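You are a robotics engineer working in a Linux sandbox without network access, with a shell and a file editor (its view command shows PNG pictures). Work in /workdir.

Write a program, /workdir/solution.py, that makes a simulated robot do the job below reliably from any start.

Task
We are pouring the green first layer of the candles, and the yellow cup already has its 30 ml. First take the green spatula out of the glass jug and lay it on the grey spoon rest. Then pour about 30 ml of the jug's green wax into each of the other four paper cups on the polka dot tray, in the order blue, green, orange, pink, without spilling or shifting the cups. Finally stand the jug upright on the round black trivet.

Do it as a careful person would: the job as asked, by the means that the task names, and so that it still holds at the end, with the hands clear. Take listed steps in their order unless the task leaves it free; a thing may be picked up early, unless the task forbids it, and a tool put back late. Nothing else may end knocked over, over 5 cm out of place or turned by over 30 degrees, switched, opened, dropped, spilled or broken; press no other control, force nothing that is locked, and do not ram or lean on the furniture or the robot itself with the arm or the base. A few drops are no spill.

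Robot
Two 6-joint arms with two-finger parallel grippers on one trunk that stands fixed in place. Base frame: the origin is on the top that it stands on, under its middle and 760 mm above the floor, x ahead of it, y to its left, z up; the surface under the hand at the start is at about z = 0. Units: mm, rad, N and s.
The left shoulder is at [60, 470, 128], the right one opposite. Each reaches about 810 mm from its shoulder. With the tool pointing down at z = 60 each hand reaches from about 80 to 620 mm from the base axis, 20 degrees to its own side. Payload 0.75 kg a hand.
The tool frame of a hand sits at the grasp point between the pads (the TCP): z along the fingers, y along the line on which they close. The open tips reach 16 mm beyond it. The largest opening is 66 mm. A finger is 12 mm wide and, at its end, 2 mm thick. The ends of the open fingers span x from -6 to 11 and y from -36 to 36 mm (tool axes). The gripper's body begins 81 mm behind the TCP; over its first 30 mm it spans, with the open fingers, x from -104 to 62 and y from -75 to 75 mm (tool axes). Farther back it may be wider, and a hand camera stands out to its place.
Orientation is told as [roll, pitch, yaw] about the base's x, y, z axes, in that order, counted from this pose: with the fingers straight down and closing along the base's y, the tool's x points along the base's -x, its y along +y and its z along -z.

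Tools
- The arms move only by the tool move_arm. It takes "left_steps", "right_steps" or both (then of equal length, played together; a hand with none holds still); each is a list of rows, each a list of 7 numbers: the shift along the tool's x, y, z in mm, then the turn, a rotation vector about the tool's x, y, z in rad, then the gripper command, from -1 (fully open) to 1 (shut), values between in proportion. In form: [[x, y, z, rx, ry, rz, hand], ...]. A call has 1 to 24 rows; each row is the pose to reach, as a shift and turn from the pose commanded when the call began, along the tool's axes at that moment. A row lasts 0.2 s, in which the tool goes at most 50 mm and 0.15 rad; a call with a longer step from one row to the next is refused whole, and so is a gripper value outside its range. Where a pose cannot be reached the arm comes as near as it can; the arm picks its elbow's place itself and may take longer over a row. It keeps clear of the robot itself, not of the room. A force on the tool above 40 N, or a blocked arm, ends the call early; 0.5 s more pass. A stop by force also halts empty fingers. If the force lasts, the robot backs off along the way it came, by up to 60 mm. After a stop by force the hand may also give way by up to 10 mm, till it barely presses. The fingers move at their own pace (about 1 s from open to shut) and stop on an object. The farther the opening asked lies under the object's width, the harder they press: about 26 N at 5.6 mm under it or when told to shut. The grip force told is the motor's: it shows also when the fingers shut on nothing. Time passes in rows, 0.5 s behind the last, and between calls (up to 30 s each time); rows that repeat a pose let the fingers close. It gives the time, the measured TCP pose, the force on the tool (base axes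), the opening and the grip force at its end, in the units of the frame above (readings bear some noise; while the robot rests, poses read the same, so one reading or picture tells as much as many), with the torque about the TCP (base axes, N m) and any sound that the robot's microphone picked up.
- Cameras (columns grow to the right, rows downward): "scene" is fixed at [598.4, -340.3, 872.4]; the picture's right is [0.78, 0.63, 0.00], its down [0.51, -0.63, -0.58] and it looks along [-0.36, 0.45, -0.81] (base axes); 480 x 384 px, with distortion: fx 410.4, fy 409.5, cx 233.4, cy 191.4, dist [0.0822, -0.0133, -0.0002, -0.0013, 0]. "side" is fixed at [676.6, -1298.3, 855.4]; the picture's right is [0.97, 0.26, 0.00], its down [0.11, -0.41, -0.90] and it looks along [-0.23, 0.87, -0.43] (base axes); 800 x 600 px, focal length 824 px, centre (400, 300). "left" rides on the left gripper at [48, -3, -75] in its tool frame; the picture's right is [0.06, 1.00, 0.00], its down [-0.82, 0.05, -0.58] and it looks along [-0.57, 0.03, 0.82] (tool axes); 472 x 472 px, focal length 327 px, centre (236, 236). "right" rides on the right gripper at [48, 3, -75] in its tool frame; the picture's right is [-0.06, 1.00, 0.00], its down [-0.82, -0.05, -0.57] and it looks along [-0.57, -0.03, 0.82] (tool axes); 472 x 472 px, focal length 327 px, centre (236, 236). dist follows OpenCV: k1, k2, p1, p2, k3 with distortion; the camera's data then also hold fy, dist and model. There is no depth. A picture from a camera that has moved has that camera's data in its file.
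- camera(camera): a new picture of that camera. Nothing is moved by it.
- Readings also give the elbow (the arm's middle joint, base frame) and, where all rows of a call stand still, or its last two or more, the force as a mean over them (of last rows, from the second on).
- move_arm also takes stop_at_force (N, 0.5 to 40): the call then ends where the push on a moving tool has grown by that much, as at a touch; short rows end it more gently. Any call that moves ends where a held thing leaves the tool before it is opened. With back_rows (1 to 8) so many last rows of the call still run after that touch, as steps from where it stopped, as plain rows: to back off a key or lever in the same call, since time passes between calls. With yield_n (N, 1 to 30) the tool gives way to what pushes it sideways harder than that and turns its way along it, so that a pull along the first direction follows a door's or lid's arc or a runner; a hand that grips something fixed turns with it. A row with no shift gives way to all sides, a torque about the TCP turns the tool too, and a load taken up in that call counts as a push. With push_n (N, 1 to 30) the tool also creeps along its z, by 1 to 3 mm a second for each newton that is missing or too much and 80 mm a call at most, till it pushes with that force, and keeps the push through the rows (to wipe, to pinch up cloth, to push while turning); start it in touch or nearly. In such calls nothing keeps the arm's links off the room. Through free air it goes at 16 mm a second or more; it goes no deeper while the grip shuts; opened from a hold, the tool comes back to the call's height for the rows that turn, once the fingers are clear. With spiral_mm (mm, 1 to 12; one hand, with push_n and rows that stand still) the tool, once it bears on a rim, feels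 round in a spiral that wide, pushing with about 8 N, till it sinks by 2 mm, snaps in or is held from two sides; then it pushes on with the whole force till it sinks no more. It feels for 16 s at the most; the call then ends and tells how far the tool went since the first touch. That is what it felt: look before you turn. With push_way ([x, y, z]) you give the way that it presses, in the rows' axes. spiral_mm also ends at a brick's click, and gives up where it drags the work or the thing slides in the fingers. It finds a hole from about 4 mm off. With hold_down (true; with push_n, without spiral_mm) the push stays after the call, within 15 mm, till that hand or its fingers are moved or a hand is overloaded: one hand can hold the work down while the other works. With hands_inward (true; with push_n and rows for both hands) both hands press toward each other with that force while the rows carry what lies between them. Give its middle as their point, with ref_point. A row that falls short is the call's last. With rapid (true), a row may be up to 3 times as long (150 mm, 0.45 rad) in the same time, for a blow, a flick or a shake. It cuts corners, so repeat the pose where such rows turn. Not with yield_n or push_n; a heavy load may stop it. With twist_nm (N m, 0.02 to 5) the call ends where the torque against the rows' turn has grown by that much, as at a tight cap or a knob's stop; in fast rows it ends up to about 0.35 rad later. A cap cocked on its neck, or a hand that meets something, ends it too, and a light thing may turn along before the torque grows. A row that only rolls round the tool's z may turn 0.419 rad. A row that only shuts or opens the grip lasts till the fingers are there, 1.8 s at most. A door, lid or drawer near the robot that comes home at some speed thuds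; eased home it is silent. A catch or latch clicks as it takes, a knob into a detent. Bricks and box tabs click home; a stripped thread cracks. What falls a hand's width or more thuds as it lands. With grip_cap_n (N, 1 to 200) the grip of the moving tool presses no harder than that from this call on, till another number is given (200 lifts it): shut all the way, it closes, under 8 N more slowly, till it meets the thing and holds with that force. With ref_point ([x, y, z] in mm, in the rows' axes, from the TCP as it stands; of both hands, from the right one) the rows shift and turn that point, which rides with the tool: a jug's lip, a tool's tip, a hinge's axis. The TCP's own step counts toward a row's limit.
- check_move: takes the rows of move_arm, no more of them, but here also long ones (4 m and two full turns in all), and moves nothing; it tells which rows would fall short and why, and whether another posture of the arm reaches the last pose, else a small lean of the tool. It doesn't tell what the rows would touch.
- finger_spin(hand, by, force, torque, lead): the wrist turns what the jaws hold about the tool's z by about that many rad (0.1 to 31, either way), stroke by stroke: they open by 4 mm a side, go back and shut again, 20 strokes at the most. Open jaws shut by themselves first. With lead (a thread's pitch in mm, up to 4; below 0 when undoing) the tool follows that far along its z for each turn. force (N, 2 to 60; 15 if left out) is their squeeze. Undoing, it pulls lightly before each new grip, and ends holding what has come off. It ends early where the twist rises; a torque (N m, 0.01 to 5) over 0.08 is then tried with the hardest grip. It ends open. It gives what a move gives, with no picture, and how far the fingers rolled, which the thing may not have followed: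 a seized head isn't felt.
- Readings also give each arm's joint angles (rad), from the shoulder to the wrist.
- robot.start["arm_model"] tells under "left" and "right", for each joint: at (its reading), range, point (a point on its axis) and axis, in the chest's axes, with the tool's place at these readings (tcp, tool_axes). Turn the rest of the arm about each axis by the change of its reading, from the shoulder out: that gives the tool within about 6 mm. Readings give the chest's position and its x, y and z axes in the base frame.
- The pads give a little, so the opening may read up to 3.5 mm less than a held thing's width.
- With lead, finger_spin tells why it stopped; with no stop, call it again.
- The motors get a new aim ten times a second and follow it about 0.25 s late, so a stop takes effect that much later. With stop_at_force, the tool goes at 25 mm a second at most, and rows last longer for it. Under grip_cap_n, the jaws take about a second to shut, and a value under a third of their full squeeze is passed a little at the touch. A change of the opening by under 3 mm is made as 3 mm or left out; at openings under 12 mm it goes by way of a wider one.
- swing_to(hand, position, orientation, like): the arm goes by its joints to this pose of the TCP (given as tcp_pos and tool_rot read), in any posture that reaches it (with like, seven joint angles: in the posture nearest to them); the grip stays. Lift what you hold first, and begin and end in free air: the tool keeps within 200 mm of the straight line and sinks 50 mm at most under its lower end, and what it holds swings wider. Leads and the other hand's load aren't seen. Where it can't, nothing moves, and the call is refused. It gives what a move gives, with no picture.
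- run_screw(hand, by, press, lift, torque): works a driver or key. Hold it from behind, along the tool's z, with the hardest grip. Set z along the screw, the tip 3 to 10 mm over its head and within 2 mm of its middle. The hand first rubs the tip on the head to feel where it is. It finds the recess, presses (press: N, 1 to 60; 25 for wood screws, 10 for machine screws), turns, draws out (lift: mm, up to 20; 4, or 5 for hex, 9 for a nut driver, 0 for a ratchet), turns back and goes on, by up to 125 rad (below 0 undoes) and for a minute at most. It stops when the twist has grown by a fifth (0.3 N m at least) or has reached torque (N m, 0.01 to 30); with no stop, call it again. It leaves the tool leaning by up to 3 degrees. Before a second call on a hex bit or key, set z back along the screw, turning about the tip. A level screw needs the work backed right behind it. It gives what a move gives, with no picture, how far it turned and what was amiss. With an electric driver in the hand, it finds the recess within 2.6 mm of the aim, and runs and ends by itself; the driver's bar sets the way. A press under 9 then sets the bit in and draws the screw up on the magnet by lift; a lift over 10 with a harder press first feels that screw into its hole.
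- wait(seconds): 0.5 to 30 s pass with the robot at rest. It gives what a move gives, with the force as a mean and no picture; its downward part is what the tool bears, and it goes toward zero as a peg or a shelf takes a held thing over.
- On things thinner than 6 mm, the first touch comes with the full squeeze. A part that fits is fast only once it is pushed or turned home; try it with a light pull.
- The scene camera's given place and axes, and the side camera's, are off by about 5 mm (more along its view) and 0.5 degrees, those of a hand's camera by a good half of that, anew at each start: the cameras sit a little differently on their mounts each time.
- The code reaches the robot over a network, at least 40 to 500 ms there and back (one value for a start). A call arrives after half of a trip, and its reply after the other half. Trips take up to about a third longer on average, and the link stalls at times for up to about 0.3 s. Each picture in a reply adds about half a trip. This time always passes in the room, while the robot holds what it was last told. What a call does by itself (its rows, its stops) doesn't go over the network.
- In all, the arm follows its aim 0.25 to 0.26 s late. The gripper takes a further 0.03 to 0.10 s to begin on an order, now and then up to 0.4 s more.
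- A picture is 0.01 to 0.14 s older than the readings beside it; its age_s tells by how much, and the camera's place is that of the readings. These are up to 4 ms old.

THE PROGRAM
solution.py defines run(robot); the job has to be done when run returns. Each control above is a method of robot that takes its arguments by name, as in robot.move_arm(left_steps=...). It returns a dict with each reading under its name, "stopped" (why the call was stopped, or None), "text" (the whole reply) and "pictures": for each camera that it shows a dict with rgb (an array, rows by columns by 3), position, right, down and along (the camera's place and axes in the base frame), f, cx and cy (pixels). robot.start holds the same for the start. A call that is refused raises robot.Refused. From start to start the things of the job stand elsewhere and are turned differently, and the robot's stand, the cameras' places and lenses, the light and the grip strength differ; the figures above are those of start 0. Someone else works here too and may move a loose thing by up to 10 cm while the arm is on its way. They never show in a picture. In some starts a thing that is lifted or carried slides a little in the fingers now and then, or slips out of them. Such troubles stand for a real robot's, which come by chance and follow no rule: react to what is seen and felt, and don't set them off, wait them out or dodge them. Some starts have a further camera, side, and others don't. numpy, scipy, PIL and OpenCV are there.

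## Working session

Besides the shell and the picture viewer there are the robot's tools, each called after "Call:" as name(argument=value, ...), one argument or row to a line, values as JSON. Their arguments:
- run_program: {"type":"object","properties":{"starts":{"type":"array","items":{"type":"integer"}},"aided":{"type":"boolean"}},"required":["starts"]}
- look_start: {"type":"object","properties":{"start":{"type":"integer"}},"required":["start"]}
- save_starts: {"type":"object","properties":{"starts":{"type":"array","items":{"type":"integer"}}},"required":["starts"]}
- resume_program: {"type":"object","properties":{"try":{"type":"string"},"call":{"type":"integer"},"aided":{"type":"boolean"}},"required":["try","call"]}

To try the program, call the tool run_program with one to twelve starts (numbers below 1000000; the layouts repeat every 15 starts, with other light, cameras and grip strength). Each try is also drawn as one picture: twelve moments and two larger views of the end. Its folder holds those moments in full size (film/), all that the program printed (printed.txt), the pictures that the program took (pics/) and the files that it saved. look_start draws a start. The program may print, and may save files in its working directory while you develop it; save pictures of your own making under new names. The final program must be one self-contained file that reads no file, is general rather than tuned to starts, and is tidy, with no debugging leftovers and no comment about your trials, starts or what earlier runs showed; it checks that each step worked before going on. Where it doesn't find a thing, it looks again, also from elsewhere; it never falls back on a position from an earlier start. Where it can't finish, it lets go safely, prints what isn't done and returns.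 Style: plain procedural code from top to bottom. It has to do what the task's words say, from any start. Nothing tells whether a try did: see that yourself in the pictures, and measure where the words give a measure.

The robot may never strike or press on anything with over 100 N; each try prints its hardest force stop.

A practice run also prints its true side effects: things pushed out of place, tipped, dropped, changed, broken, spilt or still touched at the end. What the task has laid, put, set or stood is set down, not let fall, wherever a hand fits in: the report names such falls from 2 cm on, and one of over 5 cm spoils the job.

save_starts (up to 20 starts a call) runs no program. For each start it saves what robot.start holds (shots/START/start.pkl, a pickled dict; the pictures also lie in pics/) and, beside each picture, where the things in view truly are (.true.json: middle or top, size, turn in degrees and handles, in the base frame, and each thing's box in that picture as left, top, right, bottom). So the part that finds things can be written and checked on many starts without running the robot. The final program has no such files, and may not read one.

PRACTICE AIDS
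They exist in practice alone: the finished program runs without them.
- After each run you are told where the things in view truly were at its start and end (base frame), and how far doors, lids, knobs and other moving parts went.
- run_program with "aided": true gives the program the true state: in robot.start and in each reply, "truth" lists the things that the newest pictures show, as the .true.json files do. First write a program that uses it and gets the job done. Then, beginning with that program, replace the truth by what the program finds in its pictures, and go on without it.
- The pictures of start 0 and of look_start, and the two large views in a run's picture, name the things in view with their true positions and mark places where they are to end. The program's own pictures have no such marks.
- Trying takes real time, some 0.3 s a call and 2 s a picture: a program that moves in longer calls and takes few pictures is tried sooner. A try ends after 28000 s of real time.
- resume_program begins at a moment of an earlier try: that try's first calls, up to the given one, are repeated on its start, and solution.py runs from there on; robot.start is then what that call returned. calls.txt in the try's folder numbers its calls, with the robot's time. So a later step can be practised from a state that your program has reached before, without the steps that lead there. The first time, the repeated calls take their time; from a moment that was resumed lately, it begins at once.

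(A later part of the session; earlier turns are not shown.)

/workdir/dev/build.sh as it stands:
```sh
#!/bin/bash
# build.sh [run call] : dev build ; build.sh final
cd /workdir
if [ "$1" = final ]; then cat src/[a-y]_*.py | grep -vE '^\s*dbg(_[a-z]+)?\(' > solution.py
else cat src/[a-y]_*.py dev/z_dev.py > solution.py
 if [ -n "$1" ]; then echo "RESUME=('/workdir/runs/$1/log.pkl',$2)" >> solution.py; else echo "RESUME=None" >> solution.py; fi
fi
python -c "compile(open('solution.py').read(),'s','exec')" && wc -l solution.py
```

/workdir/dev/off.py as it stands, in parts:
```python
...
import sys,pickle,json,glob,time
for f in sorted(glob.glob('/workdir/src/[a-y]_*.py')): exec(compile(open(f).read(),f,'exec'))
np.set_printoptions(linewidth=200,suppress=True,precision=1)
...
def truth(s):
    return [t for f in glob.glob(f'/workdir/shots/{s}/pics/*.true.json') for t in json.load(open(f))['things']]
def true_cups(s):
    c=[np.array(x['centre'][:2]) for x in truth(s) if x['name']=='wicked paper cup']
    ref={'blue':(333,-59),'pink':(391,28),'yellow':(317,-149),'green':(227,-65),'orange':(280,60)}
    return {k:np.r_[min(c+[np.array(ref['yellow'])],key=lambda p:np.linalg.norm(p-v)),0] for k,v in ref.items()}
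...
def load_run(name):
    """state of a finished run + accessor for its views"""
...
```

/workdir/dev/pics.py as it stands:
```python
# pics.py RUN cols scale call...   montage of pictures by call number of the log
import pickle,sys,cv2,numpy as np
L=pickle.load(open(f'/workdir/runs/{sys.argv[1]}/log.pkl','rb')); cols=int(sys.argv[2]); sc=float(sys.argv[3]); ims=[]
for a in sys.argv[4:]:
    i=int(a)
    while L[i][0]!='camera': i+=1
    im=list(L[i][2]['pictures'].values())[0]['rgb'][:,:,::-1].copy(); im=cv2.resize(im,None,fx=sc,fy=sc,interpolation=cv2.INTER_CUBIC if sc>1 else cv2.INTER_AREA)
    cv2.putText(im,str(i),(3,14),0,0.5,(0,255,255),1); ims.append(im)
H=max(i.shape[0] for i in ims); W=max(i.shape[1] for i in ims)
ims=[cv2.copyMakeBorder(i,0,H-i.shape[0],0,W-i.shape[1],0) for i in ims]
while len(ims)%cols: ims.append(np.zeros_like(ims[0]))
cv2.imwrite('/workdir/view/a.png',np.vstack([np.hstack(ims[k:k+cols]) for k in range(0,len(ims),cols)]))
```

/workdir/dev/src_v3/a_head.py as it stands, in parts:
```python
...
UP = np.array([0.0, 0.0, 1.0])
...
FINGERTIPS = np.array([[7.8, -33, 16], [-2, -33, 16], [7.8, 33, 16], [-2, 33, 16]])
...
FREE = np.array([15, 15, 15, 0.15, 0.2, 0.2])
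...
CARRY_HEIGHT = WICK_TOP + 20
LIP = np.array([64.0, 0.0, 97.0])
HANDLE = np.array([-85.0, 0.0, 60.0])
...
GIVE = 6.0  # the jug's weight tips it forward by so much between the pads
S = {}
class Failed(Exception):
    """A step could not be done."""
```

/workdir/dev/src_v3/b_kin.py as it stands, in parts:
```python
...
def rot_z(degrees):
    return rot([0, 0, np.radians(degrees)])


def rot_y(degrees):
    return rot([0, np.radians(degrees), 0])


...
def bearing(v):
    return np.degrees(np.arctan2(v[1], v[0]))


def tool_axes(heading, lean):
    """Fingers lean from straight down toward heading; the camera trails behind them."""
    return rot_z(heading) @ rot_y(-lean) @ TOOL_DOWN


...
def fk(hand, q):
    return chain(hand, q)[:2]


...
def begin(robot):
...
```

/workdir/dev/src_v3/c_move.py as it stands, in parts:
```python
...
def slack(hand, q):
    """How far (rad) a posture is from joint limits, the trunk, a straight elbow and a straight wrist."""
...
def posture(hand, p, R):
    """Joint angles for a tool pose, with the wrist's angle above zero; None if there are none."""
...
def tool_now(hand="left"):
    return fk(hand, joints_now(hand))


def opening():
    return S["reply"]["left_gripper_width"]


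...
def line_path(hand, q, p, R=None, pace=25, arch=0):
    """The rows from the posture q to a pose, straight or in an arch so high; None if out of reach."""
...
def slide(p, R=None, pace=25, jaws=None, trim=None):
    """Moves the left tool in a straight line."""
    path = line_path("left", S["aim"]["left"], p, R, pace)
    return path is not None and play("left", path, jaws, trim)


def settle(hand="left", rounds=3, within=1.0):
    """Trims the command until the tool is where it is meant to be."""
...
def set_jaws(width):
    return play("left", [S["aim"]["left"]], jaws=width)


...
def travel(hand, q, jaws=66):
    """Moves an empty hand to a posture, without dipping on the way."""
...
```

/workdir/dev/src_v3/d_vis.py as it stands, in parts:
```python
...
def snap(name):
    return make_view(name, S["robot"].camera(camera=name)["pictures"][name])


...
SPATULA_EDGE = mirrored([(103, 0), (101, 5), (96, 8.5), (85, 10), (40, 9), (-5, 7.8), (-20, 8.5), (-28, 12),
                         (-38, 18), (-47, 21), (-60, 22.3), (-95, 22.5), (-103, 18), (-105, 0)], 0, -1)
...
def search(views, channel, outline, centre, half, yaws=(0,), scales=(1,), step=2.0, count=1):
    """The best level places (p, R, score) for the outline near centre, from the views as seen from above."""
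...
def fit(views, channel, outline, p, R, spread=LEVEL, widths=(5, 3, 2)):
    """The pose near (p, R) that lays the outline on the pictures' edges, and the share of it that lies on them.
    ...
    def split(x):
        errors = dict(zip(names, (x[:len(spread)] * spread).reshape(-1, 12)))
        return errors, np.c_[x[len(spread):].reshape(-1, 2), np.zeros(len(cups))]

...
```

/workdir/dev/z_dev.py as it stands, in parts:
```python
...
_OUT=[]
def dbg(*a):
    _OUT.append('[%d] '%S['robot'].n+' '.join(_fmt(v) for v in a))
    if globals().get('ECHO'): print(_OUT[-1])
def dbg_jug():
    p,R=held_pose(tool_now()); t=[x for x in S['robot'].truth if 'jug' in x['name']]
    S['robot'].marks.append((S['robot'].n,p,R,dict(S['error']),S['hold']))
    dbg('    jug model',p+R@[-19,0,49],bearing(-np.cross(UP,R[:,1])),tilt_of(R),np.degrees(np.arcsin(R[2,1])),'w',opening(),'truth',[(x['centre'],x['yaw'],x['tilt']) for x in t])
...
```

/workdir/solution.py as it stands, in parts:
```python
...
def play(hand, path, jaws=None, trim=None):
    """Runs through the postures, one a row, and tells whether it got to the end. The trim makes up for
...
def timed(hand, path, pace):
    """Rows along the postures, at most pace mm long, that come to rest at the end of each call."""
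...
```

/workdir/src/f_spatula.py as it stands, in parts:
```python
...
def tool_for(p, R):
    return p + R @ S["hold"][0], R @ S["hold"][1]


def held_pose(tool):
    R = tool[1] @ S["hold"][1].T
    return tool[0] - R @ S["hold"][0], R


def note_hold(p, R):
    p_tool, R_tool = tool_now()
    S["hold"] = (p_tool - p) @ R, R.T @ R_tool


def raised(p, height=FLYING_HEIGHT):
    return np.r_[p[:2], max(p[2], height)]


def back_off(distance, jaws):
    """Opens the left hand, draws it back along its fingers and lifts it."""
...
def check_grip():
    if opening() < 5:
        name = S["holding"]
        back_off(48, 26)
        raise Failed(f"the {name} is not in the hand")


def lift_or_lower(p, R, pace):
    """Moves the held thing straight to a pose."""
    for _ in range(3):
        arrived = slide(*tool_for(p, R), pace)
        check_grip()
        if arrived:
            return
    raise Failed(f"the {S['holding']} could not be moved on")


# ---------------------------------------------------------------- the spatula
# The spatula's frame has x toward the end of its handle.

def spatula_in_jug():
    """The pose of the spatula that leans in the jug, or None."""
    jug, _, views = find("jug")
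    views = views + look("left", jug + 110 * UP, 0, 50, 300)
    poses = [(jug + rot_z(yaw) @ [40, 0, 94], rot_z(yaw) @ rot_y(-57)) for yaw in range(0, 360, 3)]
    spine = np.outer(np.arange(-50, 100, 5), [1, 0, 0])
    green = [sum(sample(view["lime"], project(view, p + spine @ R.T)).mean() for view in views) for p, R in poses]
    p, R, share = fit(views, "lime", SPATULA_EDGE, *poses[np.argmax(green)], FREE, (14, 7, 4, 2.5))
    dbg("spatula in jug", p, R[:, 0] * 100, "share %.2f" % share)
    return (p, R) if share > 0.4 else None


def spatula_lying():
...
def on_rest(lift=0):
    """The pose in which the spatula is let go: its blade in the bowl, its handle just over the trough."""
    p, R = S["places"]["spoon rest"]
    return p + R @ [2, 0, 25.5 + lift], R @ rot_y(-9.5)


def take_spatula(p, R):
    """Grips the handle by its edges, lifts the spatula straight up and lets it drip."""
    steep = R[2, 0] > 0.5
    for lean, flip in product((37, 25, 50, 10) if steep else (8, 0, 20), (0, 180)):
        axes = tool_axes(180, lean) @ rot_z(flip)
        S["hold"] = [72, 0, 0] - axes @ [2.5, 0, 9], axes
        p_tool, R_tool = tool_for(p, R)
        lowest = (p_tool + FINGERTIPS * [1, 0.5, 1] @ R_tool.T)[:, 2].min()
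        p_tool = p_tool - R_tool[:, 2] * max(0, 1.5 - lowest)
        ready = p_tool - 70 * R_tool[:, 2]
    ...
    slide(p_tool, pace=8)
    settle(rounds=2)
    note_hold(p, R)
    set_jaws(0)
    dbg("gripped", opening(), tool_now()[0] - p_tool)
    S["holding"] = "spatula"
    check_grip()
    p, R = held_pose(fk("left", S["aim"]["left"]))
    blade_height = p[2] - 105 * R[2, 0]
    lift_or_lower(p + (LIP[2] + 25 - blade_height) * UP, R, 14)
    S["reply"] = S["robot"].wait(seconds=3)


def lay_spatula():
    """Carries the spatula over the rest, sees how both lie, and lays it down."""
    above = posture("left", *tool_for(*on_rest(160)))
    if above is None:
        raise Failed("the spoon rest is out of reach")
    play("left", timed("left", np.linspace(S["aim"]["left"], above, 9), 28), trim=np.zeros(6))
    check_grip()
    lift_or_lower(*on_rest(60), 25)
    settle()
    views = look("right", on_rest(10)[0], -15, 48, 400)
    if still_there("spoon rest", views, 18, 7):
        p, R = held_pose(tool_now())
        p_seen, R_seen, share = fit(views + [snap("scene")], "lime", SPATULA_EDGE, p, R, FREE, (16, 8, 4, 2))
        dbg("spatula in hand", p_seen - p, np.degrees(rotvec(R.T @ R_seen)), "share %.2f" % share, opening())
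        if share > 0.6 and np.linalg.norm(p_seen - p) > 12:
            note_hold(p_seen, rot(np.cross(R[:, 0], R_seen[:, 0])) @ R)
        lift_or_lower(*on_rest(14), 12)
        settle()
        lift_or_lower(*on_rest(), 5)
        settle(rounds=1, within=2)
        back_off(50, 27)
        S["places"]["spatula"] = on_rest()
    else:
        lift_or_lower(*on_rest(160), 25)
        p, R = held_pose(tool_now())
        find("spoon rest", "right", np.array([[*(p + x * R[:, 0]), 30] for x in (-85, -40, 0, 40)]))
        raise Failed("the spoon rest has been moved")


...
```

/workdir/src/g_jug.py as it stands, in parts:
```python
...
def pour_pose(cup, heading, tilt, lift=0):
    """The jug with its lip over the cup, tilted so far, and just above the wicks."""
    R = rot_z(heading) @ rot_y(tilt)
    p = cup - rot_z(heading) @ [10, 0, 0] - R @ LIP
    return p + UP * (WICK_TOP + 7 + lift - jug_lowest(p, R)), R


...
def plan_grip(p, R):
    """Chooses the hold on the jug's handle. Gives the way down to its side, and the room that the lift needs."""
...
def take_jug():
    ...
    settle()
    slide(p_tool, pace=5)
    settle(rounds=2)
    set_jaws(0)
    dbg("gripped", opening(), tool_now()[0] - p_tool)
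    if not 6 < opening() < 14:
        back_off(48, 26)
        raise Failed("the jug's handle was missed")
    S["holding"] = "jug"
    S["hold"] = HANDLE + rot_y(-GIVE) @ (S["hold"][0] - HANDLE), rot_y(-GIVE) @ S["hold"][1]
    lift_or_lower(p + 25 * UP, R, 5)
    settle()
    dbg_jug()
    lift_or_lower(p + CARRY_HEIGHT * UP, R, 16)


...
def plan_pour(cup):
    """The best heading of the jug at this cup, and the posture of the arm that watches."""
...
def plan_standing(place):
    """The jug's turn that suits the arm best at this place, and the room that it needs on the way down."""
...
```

```bash
cd /workdir; cat > dev/sim4.py <<'E'
exec(open('/workdir/dev/off.py').read()); ECHO=False
np.set_printoptions(precision=2)
class Sim:
    Refused=type('Refused',(Exception,),{}); n=0; truth=[]; marks=[]
    def __init__(s): s.start=pickle.load(open('/workdir/shots/1/start.pkl','rb'))
r=Sim(); begin(r); S['cups']=true_cups(1); S['onset']=49
ring_=[np.zeros(3)]+[rot_z(a)@[d,0,0] for d in (50,100) for a in range(0,360,45)]
def hold():
    axes=tool_axes(83,66); S["hold"] = HANDLE + rot_y(-GIVE) @ (5 * axes[:, 2]), rot_y(-GIVE) @ axes
def t(f):
    try: return f()
    except Failed as e: return 'FAIL'
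def last(): return _OUT[-1][4:]
which=sys.argv[1]
if which=='jug':
  for d in ring_:
    o=[]
    for yaw in (-200,-173,-150,-132,-105):
        p=np.array([435,157,0.])+d
        def f():
            de,room=plan_grip(p,rot_z(yaw)); s=last()
            S["hold"] = HANDLE + rot_y(-GIVE) @ (S["hold"][0] - HANDLE), rot_y(-GIVE) @ S["hold"][1]
            q=posture('left',*tool_for(p,rot_z(yaw))); path=q is not None and line_path('left',q,*tool_for(p+CARRY_HEIGHT*UP,rot_z(yaw)))
            if not path: return s+' nolift'
            S['aim']['left']=path[-1]
            try: plan_pour(S['cups']['blue'])
            except Failed: return s+' nopour'
            return s
        o.append('%-20s'%t(f))
    print(np.rint(d[:2]),*o)
if which=='trivet':
  hold(); S['onset']=62; S['aim']['left']=posture('left',*tool_for(*pour_pose(S['cups']['pink'],-120,46,10)))
  for d in ring_: print(np.rint(d[:2]),t(lambda:(plan_standing(np.array([580,40,18.])+d),last())[1]))
if which=='cups':
  hold(); S['onset']=52
  for x in range(170,460,40):
    o=[]
    for y in range(-200,130,50):
        S['aim']['left']=posture('left',*tool_for(np.array([435,157,175.]),rot_z(-132)))
        o.append('%-10s'%t(lambda:(plan_pour(np.array([x,y,0.])),last().split()[1]+'/'+last().split()[3])[1]))
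    print(x,*o)
if which=='rest':
  for d in ring_:
    o=[]
    for yaw in (60,90,120):
      for jd,jy in ((0,72),):
        S['places']['spoon rest']=(np.array([260,270,0.])+d,rot_z(yaw)); R=rot_z(jy)@rot_y(-57); p=np.array([448,196,95.])
        res='FAIL'
        for lean, flip in product((37, 25, 50, 10), (0, 180)):
            axes = tool_axes(180, lean) @ rot_z(flip); S["hold"] = [72, 0, 0] - axes @ [2.5, 0, 9], axes
            p_tool,R_tool=tool_for(p,R); ready=p_tool-70*R_tool[:,2]
            ends=[posture("left", p_tool, R_tool), posture("left", *tool_for(*on_rest())),posture("left", *tool_for(*on_rest(150))),posture("left", raised(ready), R_tool)]
            if min(slack('left',q) for q in ends)>0.03:
                lift=line_path('left',ends[0],p_tool+(122-(p[2]-105*R[2,0]))*UP); ab=posture("left", *tool_for(*on_rest(160)))
                if lift and ab is not None:
                    z=[(lambda P:P[0][2]-105*P[1][2,0])(held_pose(fk('left',q))) for q in np.linspace(lift[-1],ab,9)]
                    res=f'{lean},{flip} z {min(z):.0f} {z[4]:.0f}'
                else: res=f'{lean},{flip} nolift'
                break
        o.append('%-22s'%res)
    print(np.rint(d[:2]),*o)
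  print('jug moved')
  S['places']['spoon rest']=(np.array([260,270,0.]),rot_z(90))
  for d in ring_:
    o=[]
    for jy in (30,50,72,100):
        R=rot_z(jy)@rot_y(-57); p=np.array([435,157,0.])+d+rot_z(jy)@[40,0,95]; res='FAIL'
        for lean, flip in product((37, 25, 50, 10), (0, 180)):
            axes = tool_axes(180, lean) @ rot_z(flip); S["hold"] = [72, 0, 0] - axes @ [2.5, 0, 9], axes
            p_tool,R_tool=tool_for(p,R); ready=p_tool-70*R_tool[:,2]
            ends=[posture("left", p_tool, R_tool), posture("left", *tool_for(*on_rest())),posture("left", *tool_for(*on_rest(150))),posture("left", raised(ready), R_tool)]
            if min(slack('left',q) for q in ends)>0.03:
                lift=line_path('left',ends[0],p_tool+(122-(p[2]-105*R[2,0]))*UP); res=f'{lean},{flip} '+('ok' if lift else 'nolift'); break
        o.append('%-22s'%res)
    print(np.rint(d[:2]),*o)
E
export OMP_NUM_THREADS=1; (python dev/sim4.py jug > /tmp/a1; python dev/sim4.py rest > /tmp/a4) & (python dev/sim4.py trivet > /tmp/a2; python dev/sim4.py cups > /tmp/a3); wait; cat /tmp/a1 /tmp/a2 /tmp/a3 /tmp/a4
```

```text
[0. 0.] FAIL                 grip 83 66           grip 83 66           grip 83 66           grip 83 66 nolift   
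[50.  0.] FAIL                 grip 83 66           grip 83 66           grip 83 66           grip 83 66 nolift   
[35. 35.] FAIL                 grip 83 66           grip 83 66           grip 83 66           grip 72 66          
[ 0. 50.] FAIL                 grip 83 66           grip 83 66           grip 83 66           grip 72 66          
[-35.  35.] grip 83 66           grip 83 66           grip 83 66           grip 83 66           grip 83 66 nolift   
[-50.   0.] grip 83 66           grip 83 66           grip 83 66           grip 83 66           grip 83 66 nolift   
[-35. -35.] grip 83 66           grip 83 66           grip 83 66           grip 83 66           grip 83 66 nolift   
[ -0. -50.] FAIL                 grip 83 66           grip 83 66           grip 83 66           grip 83 66          
[ 35. -35.] FAIL                 grip 83 66           grip 83 66           grip 83 66           grip 83 66 nolift   
[100.   0.] FAIL                 FAIL                 grip 83 66           grip 83 66           grip 72 66          
[71. 71.] FAIL                 grip 83 66           grip 83 66           grip 83 66           grip 72 66          
[  0. 100.] FAIL                 grip 83 66           grip 83 66           grip 83 66           grip 83 58          
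[-71.  71.] grip 83 66           grip 83 66           grip 83 66           grip 83 66           grip 83 58 nolift   
[-100.    0.] grip 83 66           grip 83 66           grip 83 66           grip 83 66           grip 83 66 nolift   
[-71. -71.] grip 83 66           grip 83 66           grip 83 66           grip 83 66           grip 83 66          
[  -0. -100.] FAIL                 grip 83 66           grip 83 66           grip 83 66           grip 72 66 nolift   
[ 71. -71.] FAIL                 grip 83 74           grip 83 66           grip 83 66           grip 83 66          
[0. 0.] stand -95 slack 0.18 8
[50.  0.] stand -95 slack 0.07 8
[35. 35.] stand -90 slack 0.17 12
[ 0. 50.] stand -90 slack 0.26 13
[-35.  35.] stand -90 slack 0.30 12
[-50.   0.] stand -130 slack 0.17 10
[-35. -35.] stand -130 slack 0.08 5
[ -0. -50.] stand -110 slack 0.02 5
[ 35. -35.] stand -95 slack 0.03 6
[100.   0.] stand -90 slack -0.10 5
[71. 71.] stand -90 slack 0.14 11
[  0. 100.] stand -85 slack 0.33 17
[-71.  71.] stand -85 slack 0.40 18
[-100.    0.] FAIL
[-71. -71.] stand -140 slack 0.03 3
[  -0. -100.] FAIL
[ 71. -71.] FAIL
170 -168/-0.03 -168/0.10  -165/0.13  174/0.19   -180/0.15  -177/0.16  -171/0.14 
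210 -156/0.01  -159/0.15  -153/0.15  -180/0.19  177/0.25   177/0.33   -180/0.41 
250 -144/-0.02 -147/0.14  -144/0.21  -141/0.20  -135/0.25  -177/0.31  -174/0.38 
290 -141/-0.07 -141/0.10  -138/0.23  -132/0.32  -126/0.33  -123/0.38  -117/0.43 
330 -138/-0.14 -135/0.05  -135/0.19  -129/0.29  -120/0.38  -114/0.45  FAIL      
370 FAIL       -132/-0.01 -132/0.14  -129/0.25  -120/0.34  -114/0.42  FAIL      
410 FAIL       -129/-0.09 -129/0.08  -126/0.20  -120/0.29  FAIL       FAIL      
450 FAIL       FAIL       -126/0.00  -123/0.14  -120/0.24  FAIL       FAIL      
[0. 0.] 37,0 nolift            37,0 nolift            37,0 nolift           
[50.  0.] 37,0 nolift            37,0 nolift            37,0 nolift           
[35. 35.] 37,0 nolift            37,0 nolift            37,0 nolift           
[ 0. 50.] 37,0 nolift            37,0 nolift            37,0 nolift           
[-35.  35.] 37,0 nolift            37,0 nolift            37,0 nolift           
[-50.   0.] 37,0 nolift            37,0 nolift            37,0 nolift           
[-35. -35.] 37,0 nolift            37,0 nolift            37,0 nolift           
[ -0. -50.] 37,0 nolift            37,0 nolift            37,0 nolift           
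[ 35. -35.] 37,0 nolift            37,0 nolift            37,0 nolift           
[100.   0.] 37,0 nolift            37,0 nolift            37,0 nolift           
[71. 71.] 37,0 nolift            37,0 nolift            37,0 nolift           
[  0. 100.] 37,0 nolift            37,0 nolift            37,0 nolift           
[-71.  71.] 37,0 nolift            37,0 nolift            37,0 nolift           
[-100.    0.] 37,0 nolift            37,0 nolift            37,0 nolift           
[-71. -71.] 37,0 nolift            37,0 nolift            37,0 nolift           
[  -0. -100.] 37,0 nolift            37,0 nolift            37,0 nolift           
[ 71. -71.] 37,0 nolift            37,0 nolift            37,0 nolift           
jug moved
[0. 0.] 37,0 nolift            37,0 nolift            37,0 nolift            37,0 nolift           
[50.  0.] 25,0 nolift            FAIL                   FAIL                   50,180 nolift         
[35. 35.] 37,0 nolift            37,0 nolift            37,0 nolift            37,180 nolift         
[ 0. 50.] 37,0 ok                37,0 ok                37,0 ok                37,0 ok               
[-35.  35.] 37,0 ok                37,0 ok                37,0 ok                37,0 ok               
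[-50.   0.] 37,0 ok                37,0 ok                37,0 ok                37,0 ok               
[-35. -35.] 37,0 nolift            37,0 nolift            37,0 ok                37,0 nolift           
[ -0. -50.] 25,0 nolift            FAIL                   FAIL                   50,0 nolift           
[ 35. -35.] 10,0 ok                FAIL                   FAIL                   FAIL                  
[100.   0.] 10,0 nolift            FAIL                   FAIL                   FAIL                  
[71. 71.] 37,0 nolift            37,0 nolift            FAIL                   50,0 ok               
[  0. 100.] 37,0 ok                37,0 ok                37,0 ok                37,0 ok               
[-71.  71.] 37,0 ok                37,0 ok                37,0 ok                37,0 ok               
[-100.    0.] 37,0 ok                37,0 ok                37,0 ok                37,0 ok               
[-71. -71.] 37,0 nolift            37,0 nolift            37,0 nolift            37,0 nolift           
[  -0. -100.] FAIL                   FAIL                   FAIL                   FAIL                  
[ 71. -71.] FAIL                   FAIL                   FAIL                   FAIL                  
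```

```bash
cd /workdir; cat > dev/sim5.py <<'E'
exec(open('/workdir/dev/off.py').read()); ECHO=False; import re
np.set_printoptions(precision=2)
for d in sorted(glob.glob('/workdir/runs/018_*')):
    load_run(d.split('/')[-1]); t=open(d+'/dbg.txt').read()
    m=re.search(r'spatula in jug \[(.*?)\] \[(.*?)\]',t); p=np.array(m.group(1).split(),float); x=np.array(m.group(2).split(),float)/100
    R=rot_z(bearing(x))@rot_y(-np.degrees(np.arcsin(x[2]))); o=[]
    for lean in (37,50,25):
        axes = tool_axes(180, lean); S["hold"] = [72, 0, 0] - axes @ [2.5, 0, 9], axes
        p_tool,R_tool=tool_for(p,R); ready=p_tool-70*R_tool[:,2]; blade=raised(p-105*R[:,0],122); R2=R@rot_y(20)
        sl=lambda p,R:(lambda q:'%5.2f'%slack('left',q))(posture('left',p,R))
        o.append(' '.join([sl(p_tool,R_tool),sl(raised(ready),R_tool),sl(*tool_for(blade+105*R[:,0],R)),sl(*tool_for(blade+105*R2[:,0],R2)),sl(*tool_for(*on_rest())),sl(*tool_for(*on_rest(160)))]))
    print(d[-4:],np.rint(p),round(bearing(x)),' | '.join(o))
E
python dev/sim5.py
```

```text
t101 [448. 194.  94.] 73  0.28  0.08 -1.00  0.21  0.48  0.74 |  0.32  0.15 -1.00  0.23  0.44  0.69 |  0.25  0.01 -1.00  0.19  0.54  0.73
t102 [444. 202.  95.] 75  0.30  0.11 -1.00  0.24  0.46  0.78 |  0.34  0.18  0.03  0.27  0.42  0.74 |  0.27  0.04 -1.00  0.22  0.51  0.78
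t103 [448. 202.  95.] 73  0.29  0.10 -1.00  0.21  0.48  0.74 |  0.33  0.16  0.01  0.24  0.44  0.69 |  0.26  0.04 -1.00  0.20  0.53  0.74
t104 [447. 198.  96.] 73  0.29  0.09 -1.00  0.22  0.47  0.76 |  0.32  0.16  0.01  0.25  0.43  0.71 |  0.26  0.03 -1.00  0.20  0.53  0.75
t105 [447. 198.  95.] 74  0.29  0.09 -1.00  0.22  0.47  0.77 |  0.32  0.16  0.01  0.25  0.43  0.72 |  0.26  0.02 -1.00  0.20  0.53  0.75
t106 [448. 197.  96.] 74  0.28  0.08 -1.00  0.22  0.47  0.75 |  0.32  0.15 -1.00  0.25  0.43  0.71 |  0.25  0.00 -1.00  0.19  0.53  0.74
t107 [454. 198.  94.] 73  0.27  0.07 -1.00  0.19  0.50  0.73 |  0.30  0.13 -1.00  0.21  0.46  0.68 |  0.24  0.00 -1.00  0.17  0.55  0.72
t108 [446. 196.  96.] 74  0.28  0.08 -1.00  0.21  0.48  0.76 |  0.32  0.15 -1.00  0.25  0.43  0.71 |  0.25  0.01 -1.00  0.19  0.53  0.74
t112 [448. 196.  96.] 73  0.29  0.09 -1.00  0.22  0.47  0.76 |  0.32  0.15  0.00  0.25  0.43  0.71 |  0.26  0.02 -1.00  0.20  0.53  0.75
t115 [453. 193.  96.] 73  0.27  0.06 -1.00  0.19  0.49  0.72 |  0.30  0.13 -1.00  0.22  0.45  0.68 |  0.23 -1.00 -1.00  0.17  0.55  0.71
rt23 [452. 194.  95.] 73  0.27  0.06 -1.00  0.19  0.49  0.74 |  0.30  0.13 -1.00  0.22  0.45  0.70 |  0.24 -1.00 -1.00  0.17  0.55  0.73
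rt28 [451. 202.  94.] 73  0.29  0.10 -1.00  0.21  0.48  0.75 |  0.33  0.16  0.00  0.24  0.44  0.71 |  0.26  0.03 -1.00  0.20  0.53  0.74
```

```bash
cd /workdir; python - <<'E'
exec(open('/workdir/dev/off.py').read())
for s in range(20):
    T=truth(s); o={}
    for t in T:
        for k in ('jug','spatula','spoon rest','trivet'):
            if k in t['name']: o[k]=(t.get('centre') or t.get('top'),t.get('yaw'))
    print(s,*[f'{k} {v}' for k,v in sorted(o.items())])
E
python - <<'E'
def sub(f,a,b):
    t=open('/workdir/src/'+f).read(); assert t.count(a)==1,(f,a,t.count(a)); open('/workdir/src/'+f,'w').write(t.replace(a,b))
sub('f_spatula.py','''    blade_height = p[2] - 105 * R[2, 0]
    lift_or_lower(p + (LIP[2] + 25 - blade_height) * UP, R, 14)
''','''    blade, R = raised(p - 105 * R[:, 0], LIP[2] + 25), R @ rot_y(18 if steep else 0)
    lift_or_lower(blade + 105 * R[:, 0], R, 14)
''')
sub('f_spatula.py','(37, 25, 50, 10)','(37, 48, 25, 10)')
sub('f_spatula.py','lifts the spatula straight up and lets it drip','lifts the blade straight up and lets it drip')
E
```

```text
0 jug ([448.0, 171.0, 49.0], -132.0) spatula ([447.0, 195.0, 94.0], 73.0) spoon rest ([260.0, 270.0, 15.0], -90.0) trivet ([580.0, 40.0, 18.0], -90.0)
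1 jug ([448.0, 171.0, 49.0], -132.0) spatula ([447.0, 195.0, 94.0], 73.0) spoon rest ([260.0, 270.0, 15.0], -90.0) trivet ([580.0, 40.0, 18.0], -90.0)
2 jug ([448.0, 171.0, 49.0], -132.0) spatula ([447.0, 195.0, 94.0], 73.0) spoon rest ([260.0, 270.0, 15.0], -90.0) trivet ([580.0, 40.0, 18.0], -90.0)
3 jug ([448.0, 171.0, 49.0], -132.0) spatula ([447.0, 195.0, 94.0], 73.0) spoon rest ([260.0, 270.0, 15.0], -90.0) trivet ([580.0, 40.0, 18.0], -90.0)
4 jug ([448.0, 171.0, 49.0], -132.0) spatula ([447.0, 195.0, 94.0], 73.0) spoon rest ([260.0, 270.0, 15.0], -90.0) trivet ([580.0, 40.0, 18.0], -90.0)
5 jug ([448.0, 171.0, 49.0], -132.0) spatula ([447.0, 195.0, 94.0], 73.0) spoon rest ([260.0, 270.0, 15.0], -90.0) trivet ([580.0, 40.0, 18.0], -90.0)
6 jug ([448.0, 171.0, 49.0], -132.0) spatula ([447.0, 195.0, 94.0], 73.0) spoon rest ([260.0, 270.0, 15.0], -90.0) trivet ([580.0, 40.0, 18.0], -90.0)
7 jug ([448.0, 171.0, 49.0], -132.0) spatula ([447.0, 195.0, 94.0], 73.0) spoon rest ([260.0, 270.0, 15.0], -90.0) trivet ([580.0, 40.0, 18.0], -90.0)
8 jug ([448.0, 171.0, 49.0], -132.0) spatula ([447.0, 195.0, 94.0], 73.0) spoon rest ([260.0, 270.0, 15.0], -90.0) trivet ([580.0, 40.0, 18.0], -90.0)
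9 jug ([448.0, 171.0, 49.0], -132.0) spatula ([447.0, 195.0, 94.0], 73.0) spoon rest ([260.0, 270.0, 15.0], -90.0) trivet ([580.0, 40.0, 18.0], -90.0)
10 jug ([448.0, 171.0, 49.0], -132.0) spatula ([447.0, 195.0, 94.0], 73.0) spoon rest ([260.0, 270.0, 15.0], -90.0) trivet ([580.0, 40.0, 18.0], -90.0)
11 jug ([448.0, 171.0, 49.0], -132.0) spatula ([447.0, 195.0, 94.0], 73.0) spoon rest ([260.0, 270.0, 15.0], -90.0) trivet ([580.0, 40.0, 18.0], -90.0)
12 jug ([448.0, 171.0, 49.0], -132.0) spatula ([447.0, 195.0, 94.0], 73.0) spoon rest ([260.0, 270.0, 15.0], -90.0) trivet ([580.0, 40.0, 18.0], -90.0)
13 jug ([448.0, 171.0, 49.0], -132.0) spatula ([447.0, 195.0, 94.0], 73.0) spoon rest ([260.0, 270.0, 15.0], -90.0) trivet ([580.0, 40.0, 18.0], -90.0)
14 jug ([448.0, 171.0, 49.0], -132.0) spatula ([447.0, 195.0, 94.0], 73.0) spoon rest ([260.0, 270.0, 15.0], -90.0) trivet ([580.0, 40.0, 18.0], -90.0)
15 jug ([448.0, 171.0, 49.0], -132.0) spatula ([447.0, 195.0, 94.0], 73.0) spoon rest ([260.0, 270.0, 15.0], -90.0) trivet ([580.0, 40.0, 18.0], -90.0)
16 jug ([448.0, 171.0, 49.0], -132.0) spatula ([447.0, 195.0, 94.0], 73.0) spoon rest ([260.0, 270.0, 15.0], -90.0) trivet ([580.0, 40.0, 18.0], -90.0)
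17 jug ([448.0, 171.0, 49.0], -132.0) spatula ([447.0, 195.0, 94.0], 73.0) spoon rest ([260.0, 270.0, 15.0], -90.0) trivet ([580.0, 40.0, 18.0], -90.0)
18 jug ([448.0, 171.0, 49.0], -132.0) spatula ([447.0, 195.0, 94.0], 73.0) spoon rest ([260.0, 270.0, 15.0], -90.0) trivet ([580.0, 40.0, 18.0], -90.0)
19 jug ([448.0, 171.0, 49.0], -132.0) spatula ([447.0, 195.0, 94.0], 73.0) spoon rest ([260.0, 270.0, 15.0], -90.0) trivet ([580.0, 40.0, 18.0], -90.0)
```

```bash
cd /workdir; head -21 runs/018_start115/dbg.txt | cut -c1-170; grep -h "found" runs/01[678]_*/dbg.txt | awk '{print}' | python -c "
import sys,re
for l in sys.stdin:
    v=[float(x) for x in re.findall(r'-?\d+\.?\d*',l)]
    if not any(abs(v[1]-a)<12 and abs(v[2]-b)<12 for a,b in ((260,270),(435,157),(580,40))): print(l.strip())
"; ls runs/018_start115/film; python dev/pics.py 018_start115 4 0.85 1 26 31 37 40 58 78 84
```

```text
[24] cups blue:[335.7 -60.1   0. ] green:[235.1 -30.1   0. ] orange:[292.6  83.2   0. ] pink:[394.2  25.3   0. ] yellow:[ 319.  -150.2    0. ] (right [ 1.4 -1.4  3.6] [ 0
[29] find spoon rest [269. 261.   0.] [267. 269.   0.] 92.0 score 0.79
[29]   found [266.3 271.1   0. ] 89.2
[36] find jug [440. 153.   0.] [440. 153.   0.] -128.0 score 0.42
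[36]   found [440.4 153.7   0. ] -131.7
[38] spatula in jug [452.8 193.   95.6] [15.9 51.6 84.1] share 0.81
[43] at spatula 37 0 [0.1 1.1 1.5] share 0.94
[51] gripped 17.6 [-0.5  0.8  2.1]
[51] FAILED move_spatula () the spatula could not be moved on
[58] still there spoon rest [-3.  -4.5  0. ] turn 1.2 share 0.57
[59] spatula in hand [-4.3 -1.1 -6.8] [ 5.7 -0.3  1. ] share 0.98 17.6
[76] on rest [-66.4   6.   21.4] [83.6  7.9 19.1] score 0.70 share 1.00
[82] find jug [440.4 153.7   0. ] [362.4 173.7   0. ] -168.0 score 0.54
[89] find jug [362.4 173.7   0. ] [364.4 173.7   0. ] -176.0 score 0.65
[89]   found [364.2 174.8   0. ] -173.3
[89] fill (154.0 151.7 151.6) 48.0
[89] grip 83 66
[95] still there jug [-4.7 -0.7 -0. ] turn 1.4 share 0.57
[102] gripped 10.1 [ 0.  -1.2 -0. ]
[106]     jug model [384.5 177.2  75.2] -173.2 0.2 0.2 w 9.0 truth ()
[108] plan -129 slack 0.28 320 0 60 48 way 0.19 watch 0.42
00_0s.png
01_18s.png
02_40s.png
03_59s.png
04_83s.png
05_100s.png
06_133s.png
07_173s.png
08_217s.png
09_269s.png
10_332s.png
11_396s.pngTraceback (most recent call last):
  File "<string>", line 5, in <module>
    if not any(abs(v[1]-a)<12 and abs(v[2]-b)<12 for a,b in ((260,270),(435,157),(580,40))): print(l.strip())
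           ~~~^^^^^^^^^^^^^^^^^^^^^^^^^^^^^^^^^^^^^^^^^^^^^^^^^^^^^^^^^^^^^^^^^^^^^^^^^^^^^
  File "<string>", line 5, in <genexpr>
    if not any(abs(v[1]-a)<12 and abs(v[2]-b)<12 for a,b in ((260,270),(435,157),(580,40))): print(l.strip())
                   ~^^^
IndexError: list index out of range
```

View /workdir/view/a.png

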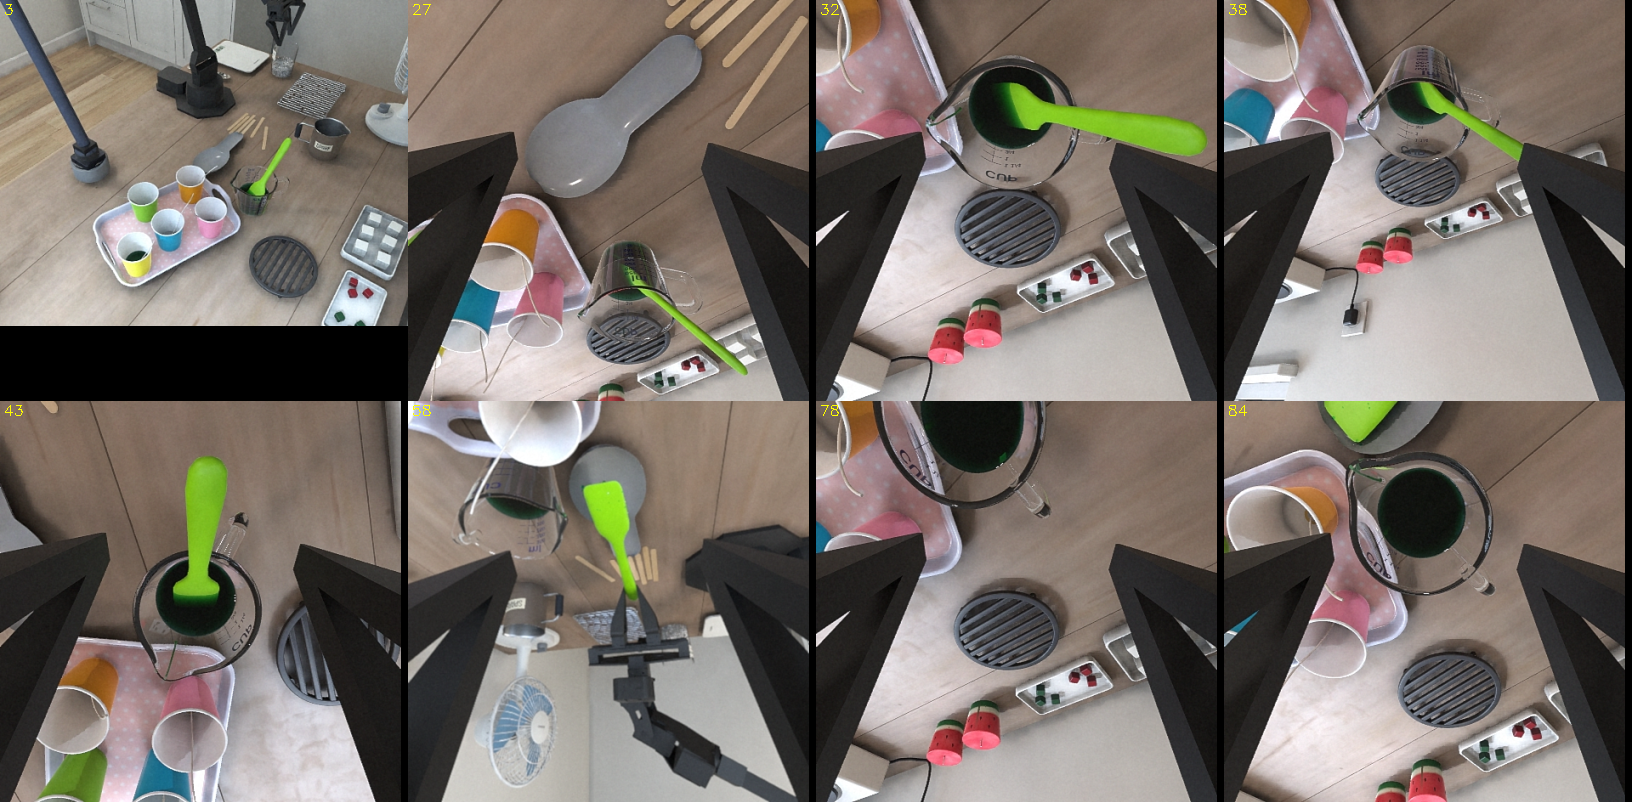

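```bash
cd /workdir; for s in 23 28 101 102 103 104 105 106 107 108 112 115; do echo $s $(grep -E "gripped|FAILED move|  found" runs/018_start$s/dbg.txt | cut -c1-42 | sed -n '2,5p' | tr '\n' '|'); done
python - <<'E'
def sub(f,a,b):
    t=open('/workdir/src/'+f).read(); assert t.count(a)==1,(f,a,t.count(a)); open('/workdir/src/'+f,'w').write(t.replace(a,b))
sub('f_spatula.py','''    raise Failed(f"the {S['holding']} could not be moved on")

''','''    raise Failed(f"the {S['holding']} could not be moved on")


def pick_up(name, *stages):
    """Lifts the thing just gripped in stages (p, R, pace), or puts it back if the arm cannot."""
    S["holding"], start = name, fk("left", S["aim"]["left"])
    check_grip()
    try:
        for stage in stages:
            lift_or_lower(*stage)
            settle(rounds=2, within=2)
    except Failed:
        if S["holding"]:
            slide(*start, 8)
            back_off(48, 26)
        raise

''')
t=open('/workdir/src/f_spatula.py').read()
a=t.index('def take_spatula'); b=t.index('def lay_spatula')
sub('f_spatula.py',t[a:b],'''def plan_spatula_grip(p, R, lifted):
    """Chooses a hold that suits picking up and laying down. Gives the tool's pose and the posture above it."""
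    for lean, flip in product((37, 48, 25, 10) if R[2, 0] > 0.5 else (8, 0, 20), (0, 180)):
        axes = tool_axes(180, lean) @ rot_z(flip)
        S["hold"] = [72, 0, 0] - axes @ [2.5, 0, 9], axes
        p_tool, R_tool = tool_for(p, R)
        lowest = (p_tool + FINGERTIPS * [1, 0.5, 1] @ R_tool.T)[:, 2].min()
        p_tool = p_tool - R_tool[:, 2] * max(0, 1.5 - lowest)
        above = posture("left", raised(p_tool - 70 * R_tool[:, 2]), R_tool)
        others = [posture("left", *tool_for(*pose)) for pose in ((p, R), lifted, on_rest(), on_rest(160))]
        if min(slack("left", q) for q in others + [above]) > 0.03:
            dbg("spatula grip", lean, flip)
            return p_tool, R_tool, above
    raise Failed("the spatula is out of reach")


def take_spatula(p, R):
    """Grips the handle by its edges, lifts the blade straight up and lets it drip."""
    flatter = R @ rot_y(18 if R[2, 0] > 0.5 else 0)
    lifted = raised(p - 105 * R[:, 0], LIP[2] + 25) + 105 * flatter[:, 0], flatter
    p_tool, R_tool, above = plan_spatula_grip(p, R, lifted)
    travel("left", above)
    arrived = slide(p_tool - 70 * R_tool[:, 2])
    settle()
    p_now, R_now, share = fit([snap("left")], "lime", SPATULA_EDGE, p, R, FREE / 5, (10, 5, 3))
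    shift = p_now + R_now @ [72, 0, 0] - p - R @ [72, 0, 0]
    dbg("at spatula", shift, "share %.2f" % share)
    if not arrived or share < 0.35 or np.linalg.norm(shift) > 8:
        slide(*fk("left", above))
        raise Failed("the spatula has been moved")
    slide(p_tool - 15 * R_tool[:, 2], pace=15, jaws=44)
    settle()
    slide(p_tool, pace=8)
    settle(rounds=2)
    note_hold(p, R)
    set_jaws(0)
    dbg("gripped", opening(), tool_now()[0] - p_tool)
    pick_up("spatula", (*lifted, 14))
    S["reply"] = S["robot"].wait(seconds=2)


''')
sub('g_jug.py','''    S["holding"] = "jug"
    S["hold"] = HANDLE + rot_y(-GIVE) @ (S["hold"][0] - HANDLE), rot_y(-GIVE) @ S["hold"][1]
    lift_or_lower(p + 25 * UP, R, 5)
    settle()
    dbg_jug()
    lift_or_lower(p + CARRY_HEIGHT * UP, R, 16)
''','''    S["hold"] = HANDLE + rot_y(-GIVE) @ (S["hold"][0] - HANDLE), rot_y(-GIVE) @ S["hold"][1]
    pick_up("jug", (p + 25 * UP, R, 5), (p + CARRY_HEIGHT * UP, R, 16))
    dbg_jug()
''')
E
grep -n "slide(\|play(\|travel(" src/[e-h]*.py
```

```text
23 [36] found [439.6 154.6 0. ] -131.5|[49] gripped 18.0 [-0.7 0.6 1.1]|[51] FAILED move_spatula () the spatula co|[77] found [439.7 154.7 0. ] -131.5|
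28 [76] found [438.8 162.2 0. ] -131.2|[88] gripped 17.5 [ 0.2 0.5 -0.8]|[90] FAILED move_spatula () the spatula co|[120] found [438.7 162.3 0. ] -131.1|
101 [45] found [435. 154.3 -0. ] -132.1|[59] gripped 17.9 [-1.2 0.4 2.1]|[61] FAILED move_spatula () the spatula co|[91] found [435.1 154.3 -0. ] -132.0|
102 [37] found [432.4 163.2 0. ] -130.6|[53] gripped 17.6 [0.2 0.4 1.2]|[55] FAILED move_spatula () the spatula co|[82] found [432.3 163.3 0. ] -130.6|
103 [37] found [436. 162.7 0. ] -131.7|[50] gripped 17.6 [ 0.3 -0.3 0.9]|[52] FAILED move_spatula () the spatula co|[84] found [436.1 162.9 0. ] -131.1|
104 [38] found [434.8 158.4 0. ] -131.3|[53] gripped 17.6 [-0.6 1.3 2.2]|[55] FAILED move_spatula () the spatula co|[85] found [434.7 158.5 0. ] -131.1|
105 [37] found [434.3 158.1 0. ] -130.8|[51] gripped 17.7 [-0.9 0.9 1.3]|[53] FAILED move_spatula () the spatula co|[84] found [434.5 158. 0. ] -131.1|
106 [37] found [435.5 157.4 0. ] -131.1|[52] gripped 17.7 [-0.1 0.3 0.6]|[54] FAILED move_spatula () the spatula co|[85] found [435.5 157.5 0. ] -130.5|
107 [36] found [440.6 158.3 0. ] -131.6|[52] gripped 17.7 [-0.7 1. 0.6]|[54] FAILED move_spatula () the spatula co|[86] found [440.6 158.3 0. ] -131.6|
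108 [38] found [434.2 156.7 0. ] -131.3|[54] gripped 17.7 [0.6 1.5 2.4]|[56] FAILED move_spatula () the spatula co|[88] found [434. 156.6 0. ] -131.4|
112 [37] found [435.4 156.9 0. ] -131.7|[52] gripped 18.1 [0.3 0.4 3.6]|[54] FAILED move_spatula () the spatula co|[87] found [435.5 156.8 0. ] -131.1|
115 [36] found [440.4 153.7 0. ] -131.7|[51] gripped 17.6 [-0.5 0.8 2.1]|[51] FAILED move_spatula () the spatula co|[89] found [364.2 174.8 0. ] -173.3|
src/f_spatula.py:30:        play("left", path)
src/f_spatula.py:31:    slide(raised(fk("left", S["aim"]["left"])[0], 250))
src/f_spatula.py:44:        arrived = slide(*tool_for(p, R), pace)
src/f_spatula.py:61:            slide(*start, 8)
src/f_spatula.py:113:    travel("left", above)
src/f_spatula.py:114:    arrived = slide(p_tool - 70 * R_tool[:, 2])
src/f_spatula.py:120:        slide(*fk("left", above))
src/f_spatula.py:122:    slide(p_tool - 15 * R_tool[:, 2], pace=15, jaws=44)
src/f_spatula.py:124:    slide(p_tool, pace=8)
src/f_spatula.py:138:    play("left", timed("left", np.linspace(S["aim"]["left"], above, 9), 28), trim=np.zeros(6))
src/g_jug.py:42:        arrived = path and play("left", path)
src/g_jug.py:76:    travel("left", descent[0], 22)
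src/g_jug.py:79:    arrived = play("left", descent[1:])
src/g_jug.py:82:        slide(*fk("left", descent[0]))
src/g_jug.py:84:    slide(p_tool - 14 * R_tool[:, 2], pace=8)
src/g_jug.py:86:    slide(p_tool, pace=5)
src/g_jug.py:144:    play("left", timed("left", np.linspace(S["aim"]["left"], S["arrival"], 9), 30))
src/g_jug.py:154:    done = path and play("left", (path + np.outer(1 - shares, S["aim"]["left"] - path[0]))[1:])
src/g_jug.py:205:    travel("right", watch)
```

```bash
cd /workdir; python - <<'E'
import pickle
keys={s:tuple(pickle.load(open(f'/workdir/shots/{s}/start.pkl','rb'))['left_tcp_pos']) for s in (1,2,3,4,5,6)}
open('/workdir/dev/z_inject.py','w').write('''
KEYS=%r
'''%{tuple(round(float(x)) for x in v):k for k,v in keys.items()}+'''
def _case(): return KEYS.get(tuple(round(float(x)) for x in S['robot'].start['left_tcp_pos']),0)
_done=set()
def _once(*tag):
    if tag in _done: return False
    _done.add(tag); return True
_find,_sij,_take,_hold_over,_tilt_to=find,spatula_in_jug,take_spatula,hold_over,tilt_to
def find(name,hand='left',avoid=None):
    p,R,v=_find(name,hand,avoid); k=_case()
    d={(1,'spoon rest'):([-45,50,0],20),(1,'trivet'):([-20,70,0],0),(5,'spoon rest'):([-10,22,0],0),(5,'trivet'):([10,22,0],0)}.get((k,name))
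    if name=='jug' and 'spatula' in S['places']: d={2:([-20,70,0],-15),5:([10,15,0],0),6:([0,0,0],-30)}.get(k)
    if d and _once(name):
        p,R=S['places'][name]=p+d[0],rot_z(d[1])@R; dbg('INJECT',name,d)
    return p,R,v
def spatula_in_jug():
    r=_sij()
    if r and _case()==2 and _once('sij'): dbg('INJECT spatula'); return r[0]+[-40,30,0],r[1]
    return r
def take_spatula(p,R):
    _take(p,R); k=_case()
    if k in (3,6) and _once('drop'):
        dbg('INJECT drop'); P=np.array([375,290,45.]) if k==3 else np.array([345,270,45.]); RR=rot_z(100 if k==3 else 75)@rot_y(-15)
        play('left',timed('left',np.linspace(S['aim']['left'],posture('left',*tool_for(P+140*UP,RR)),9),28)); slide(*tool_for(P,RR)); set_jaws(44); slide(*tool_for(P+140*UP,RR)); set_jaws(0)
def hold_over(name):
    k=_case(); d={(1,'green'):[15,-60,0],(1,'pink'):[20,-50,0],(2,'blue'):[30,40,0],(2,'orange'):[14,6,0],(5,'blue'):[-90,-30,0],(5,'pink'):[0,9,0]}.get((k,name))
    if d and _once('cup',name): S['cups'][name]=S['cups'][name]+d; dbg('INJECT cup',name,d)
    d={(4,'blue'):[0,14,-8],(4,'orange'):[0,-14,8]}.get((k,name))
    if d and _once('slide',name): S['hold']=S['hold'][0]+d,S['hold'][1]; dbg('INJECT slide',d)
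    _hold_over(name)
def tilt_to(name,tilt,rows,lift=0):
    if _case()==4 and name=='green' and rows==1 and S['tilt']>S['onset']-0.01 and _once('midslide'):
        S['hold']=S['hold'][0]+[0,9,-4],S['hold'][1]; dbg('INJECT slide while pouring')
    _tilt_to(name,tilt,rows,lift)
''')
print(keys)
E
dev/build.sh; cat dev/z_inject.py >> solution.py; python -c "compile(open('solution.py').read(),'s','exec')"
```

```text
{1: (322.2, 267.7, 291.9), 2: (296.9, 193.1, 290.7), 3: (317.2, 272.9, 291.7), 4: (289.0, 205.2, 290.9), 5: (287.8, 207.7, 291.0), 6: (301.6, 186.6, 290.9)}
1327 solution.py
```

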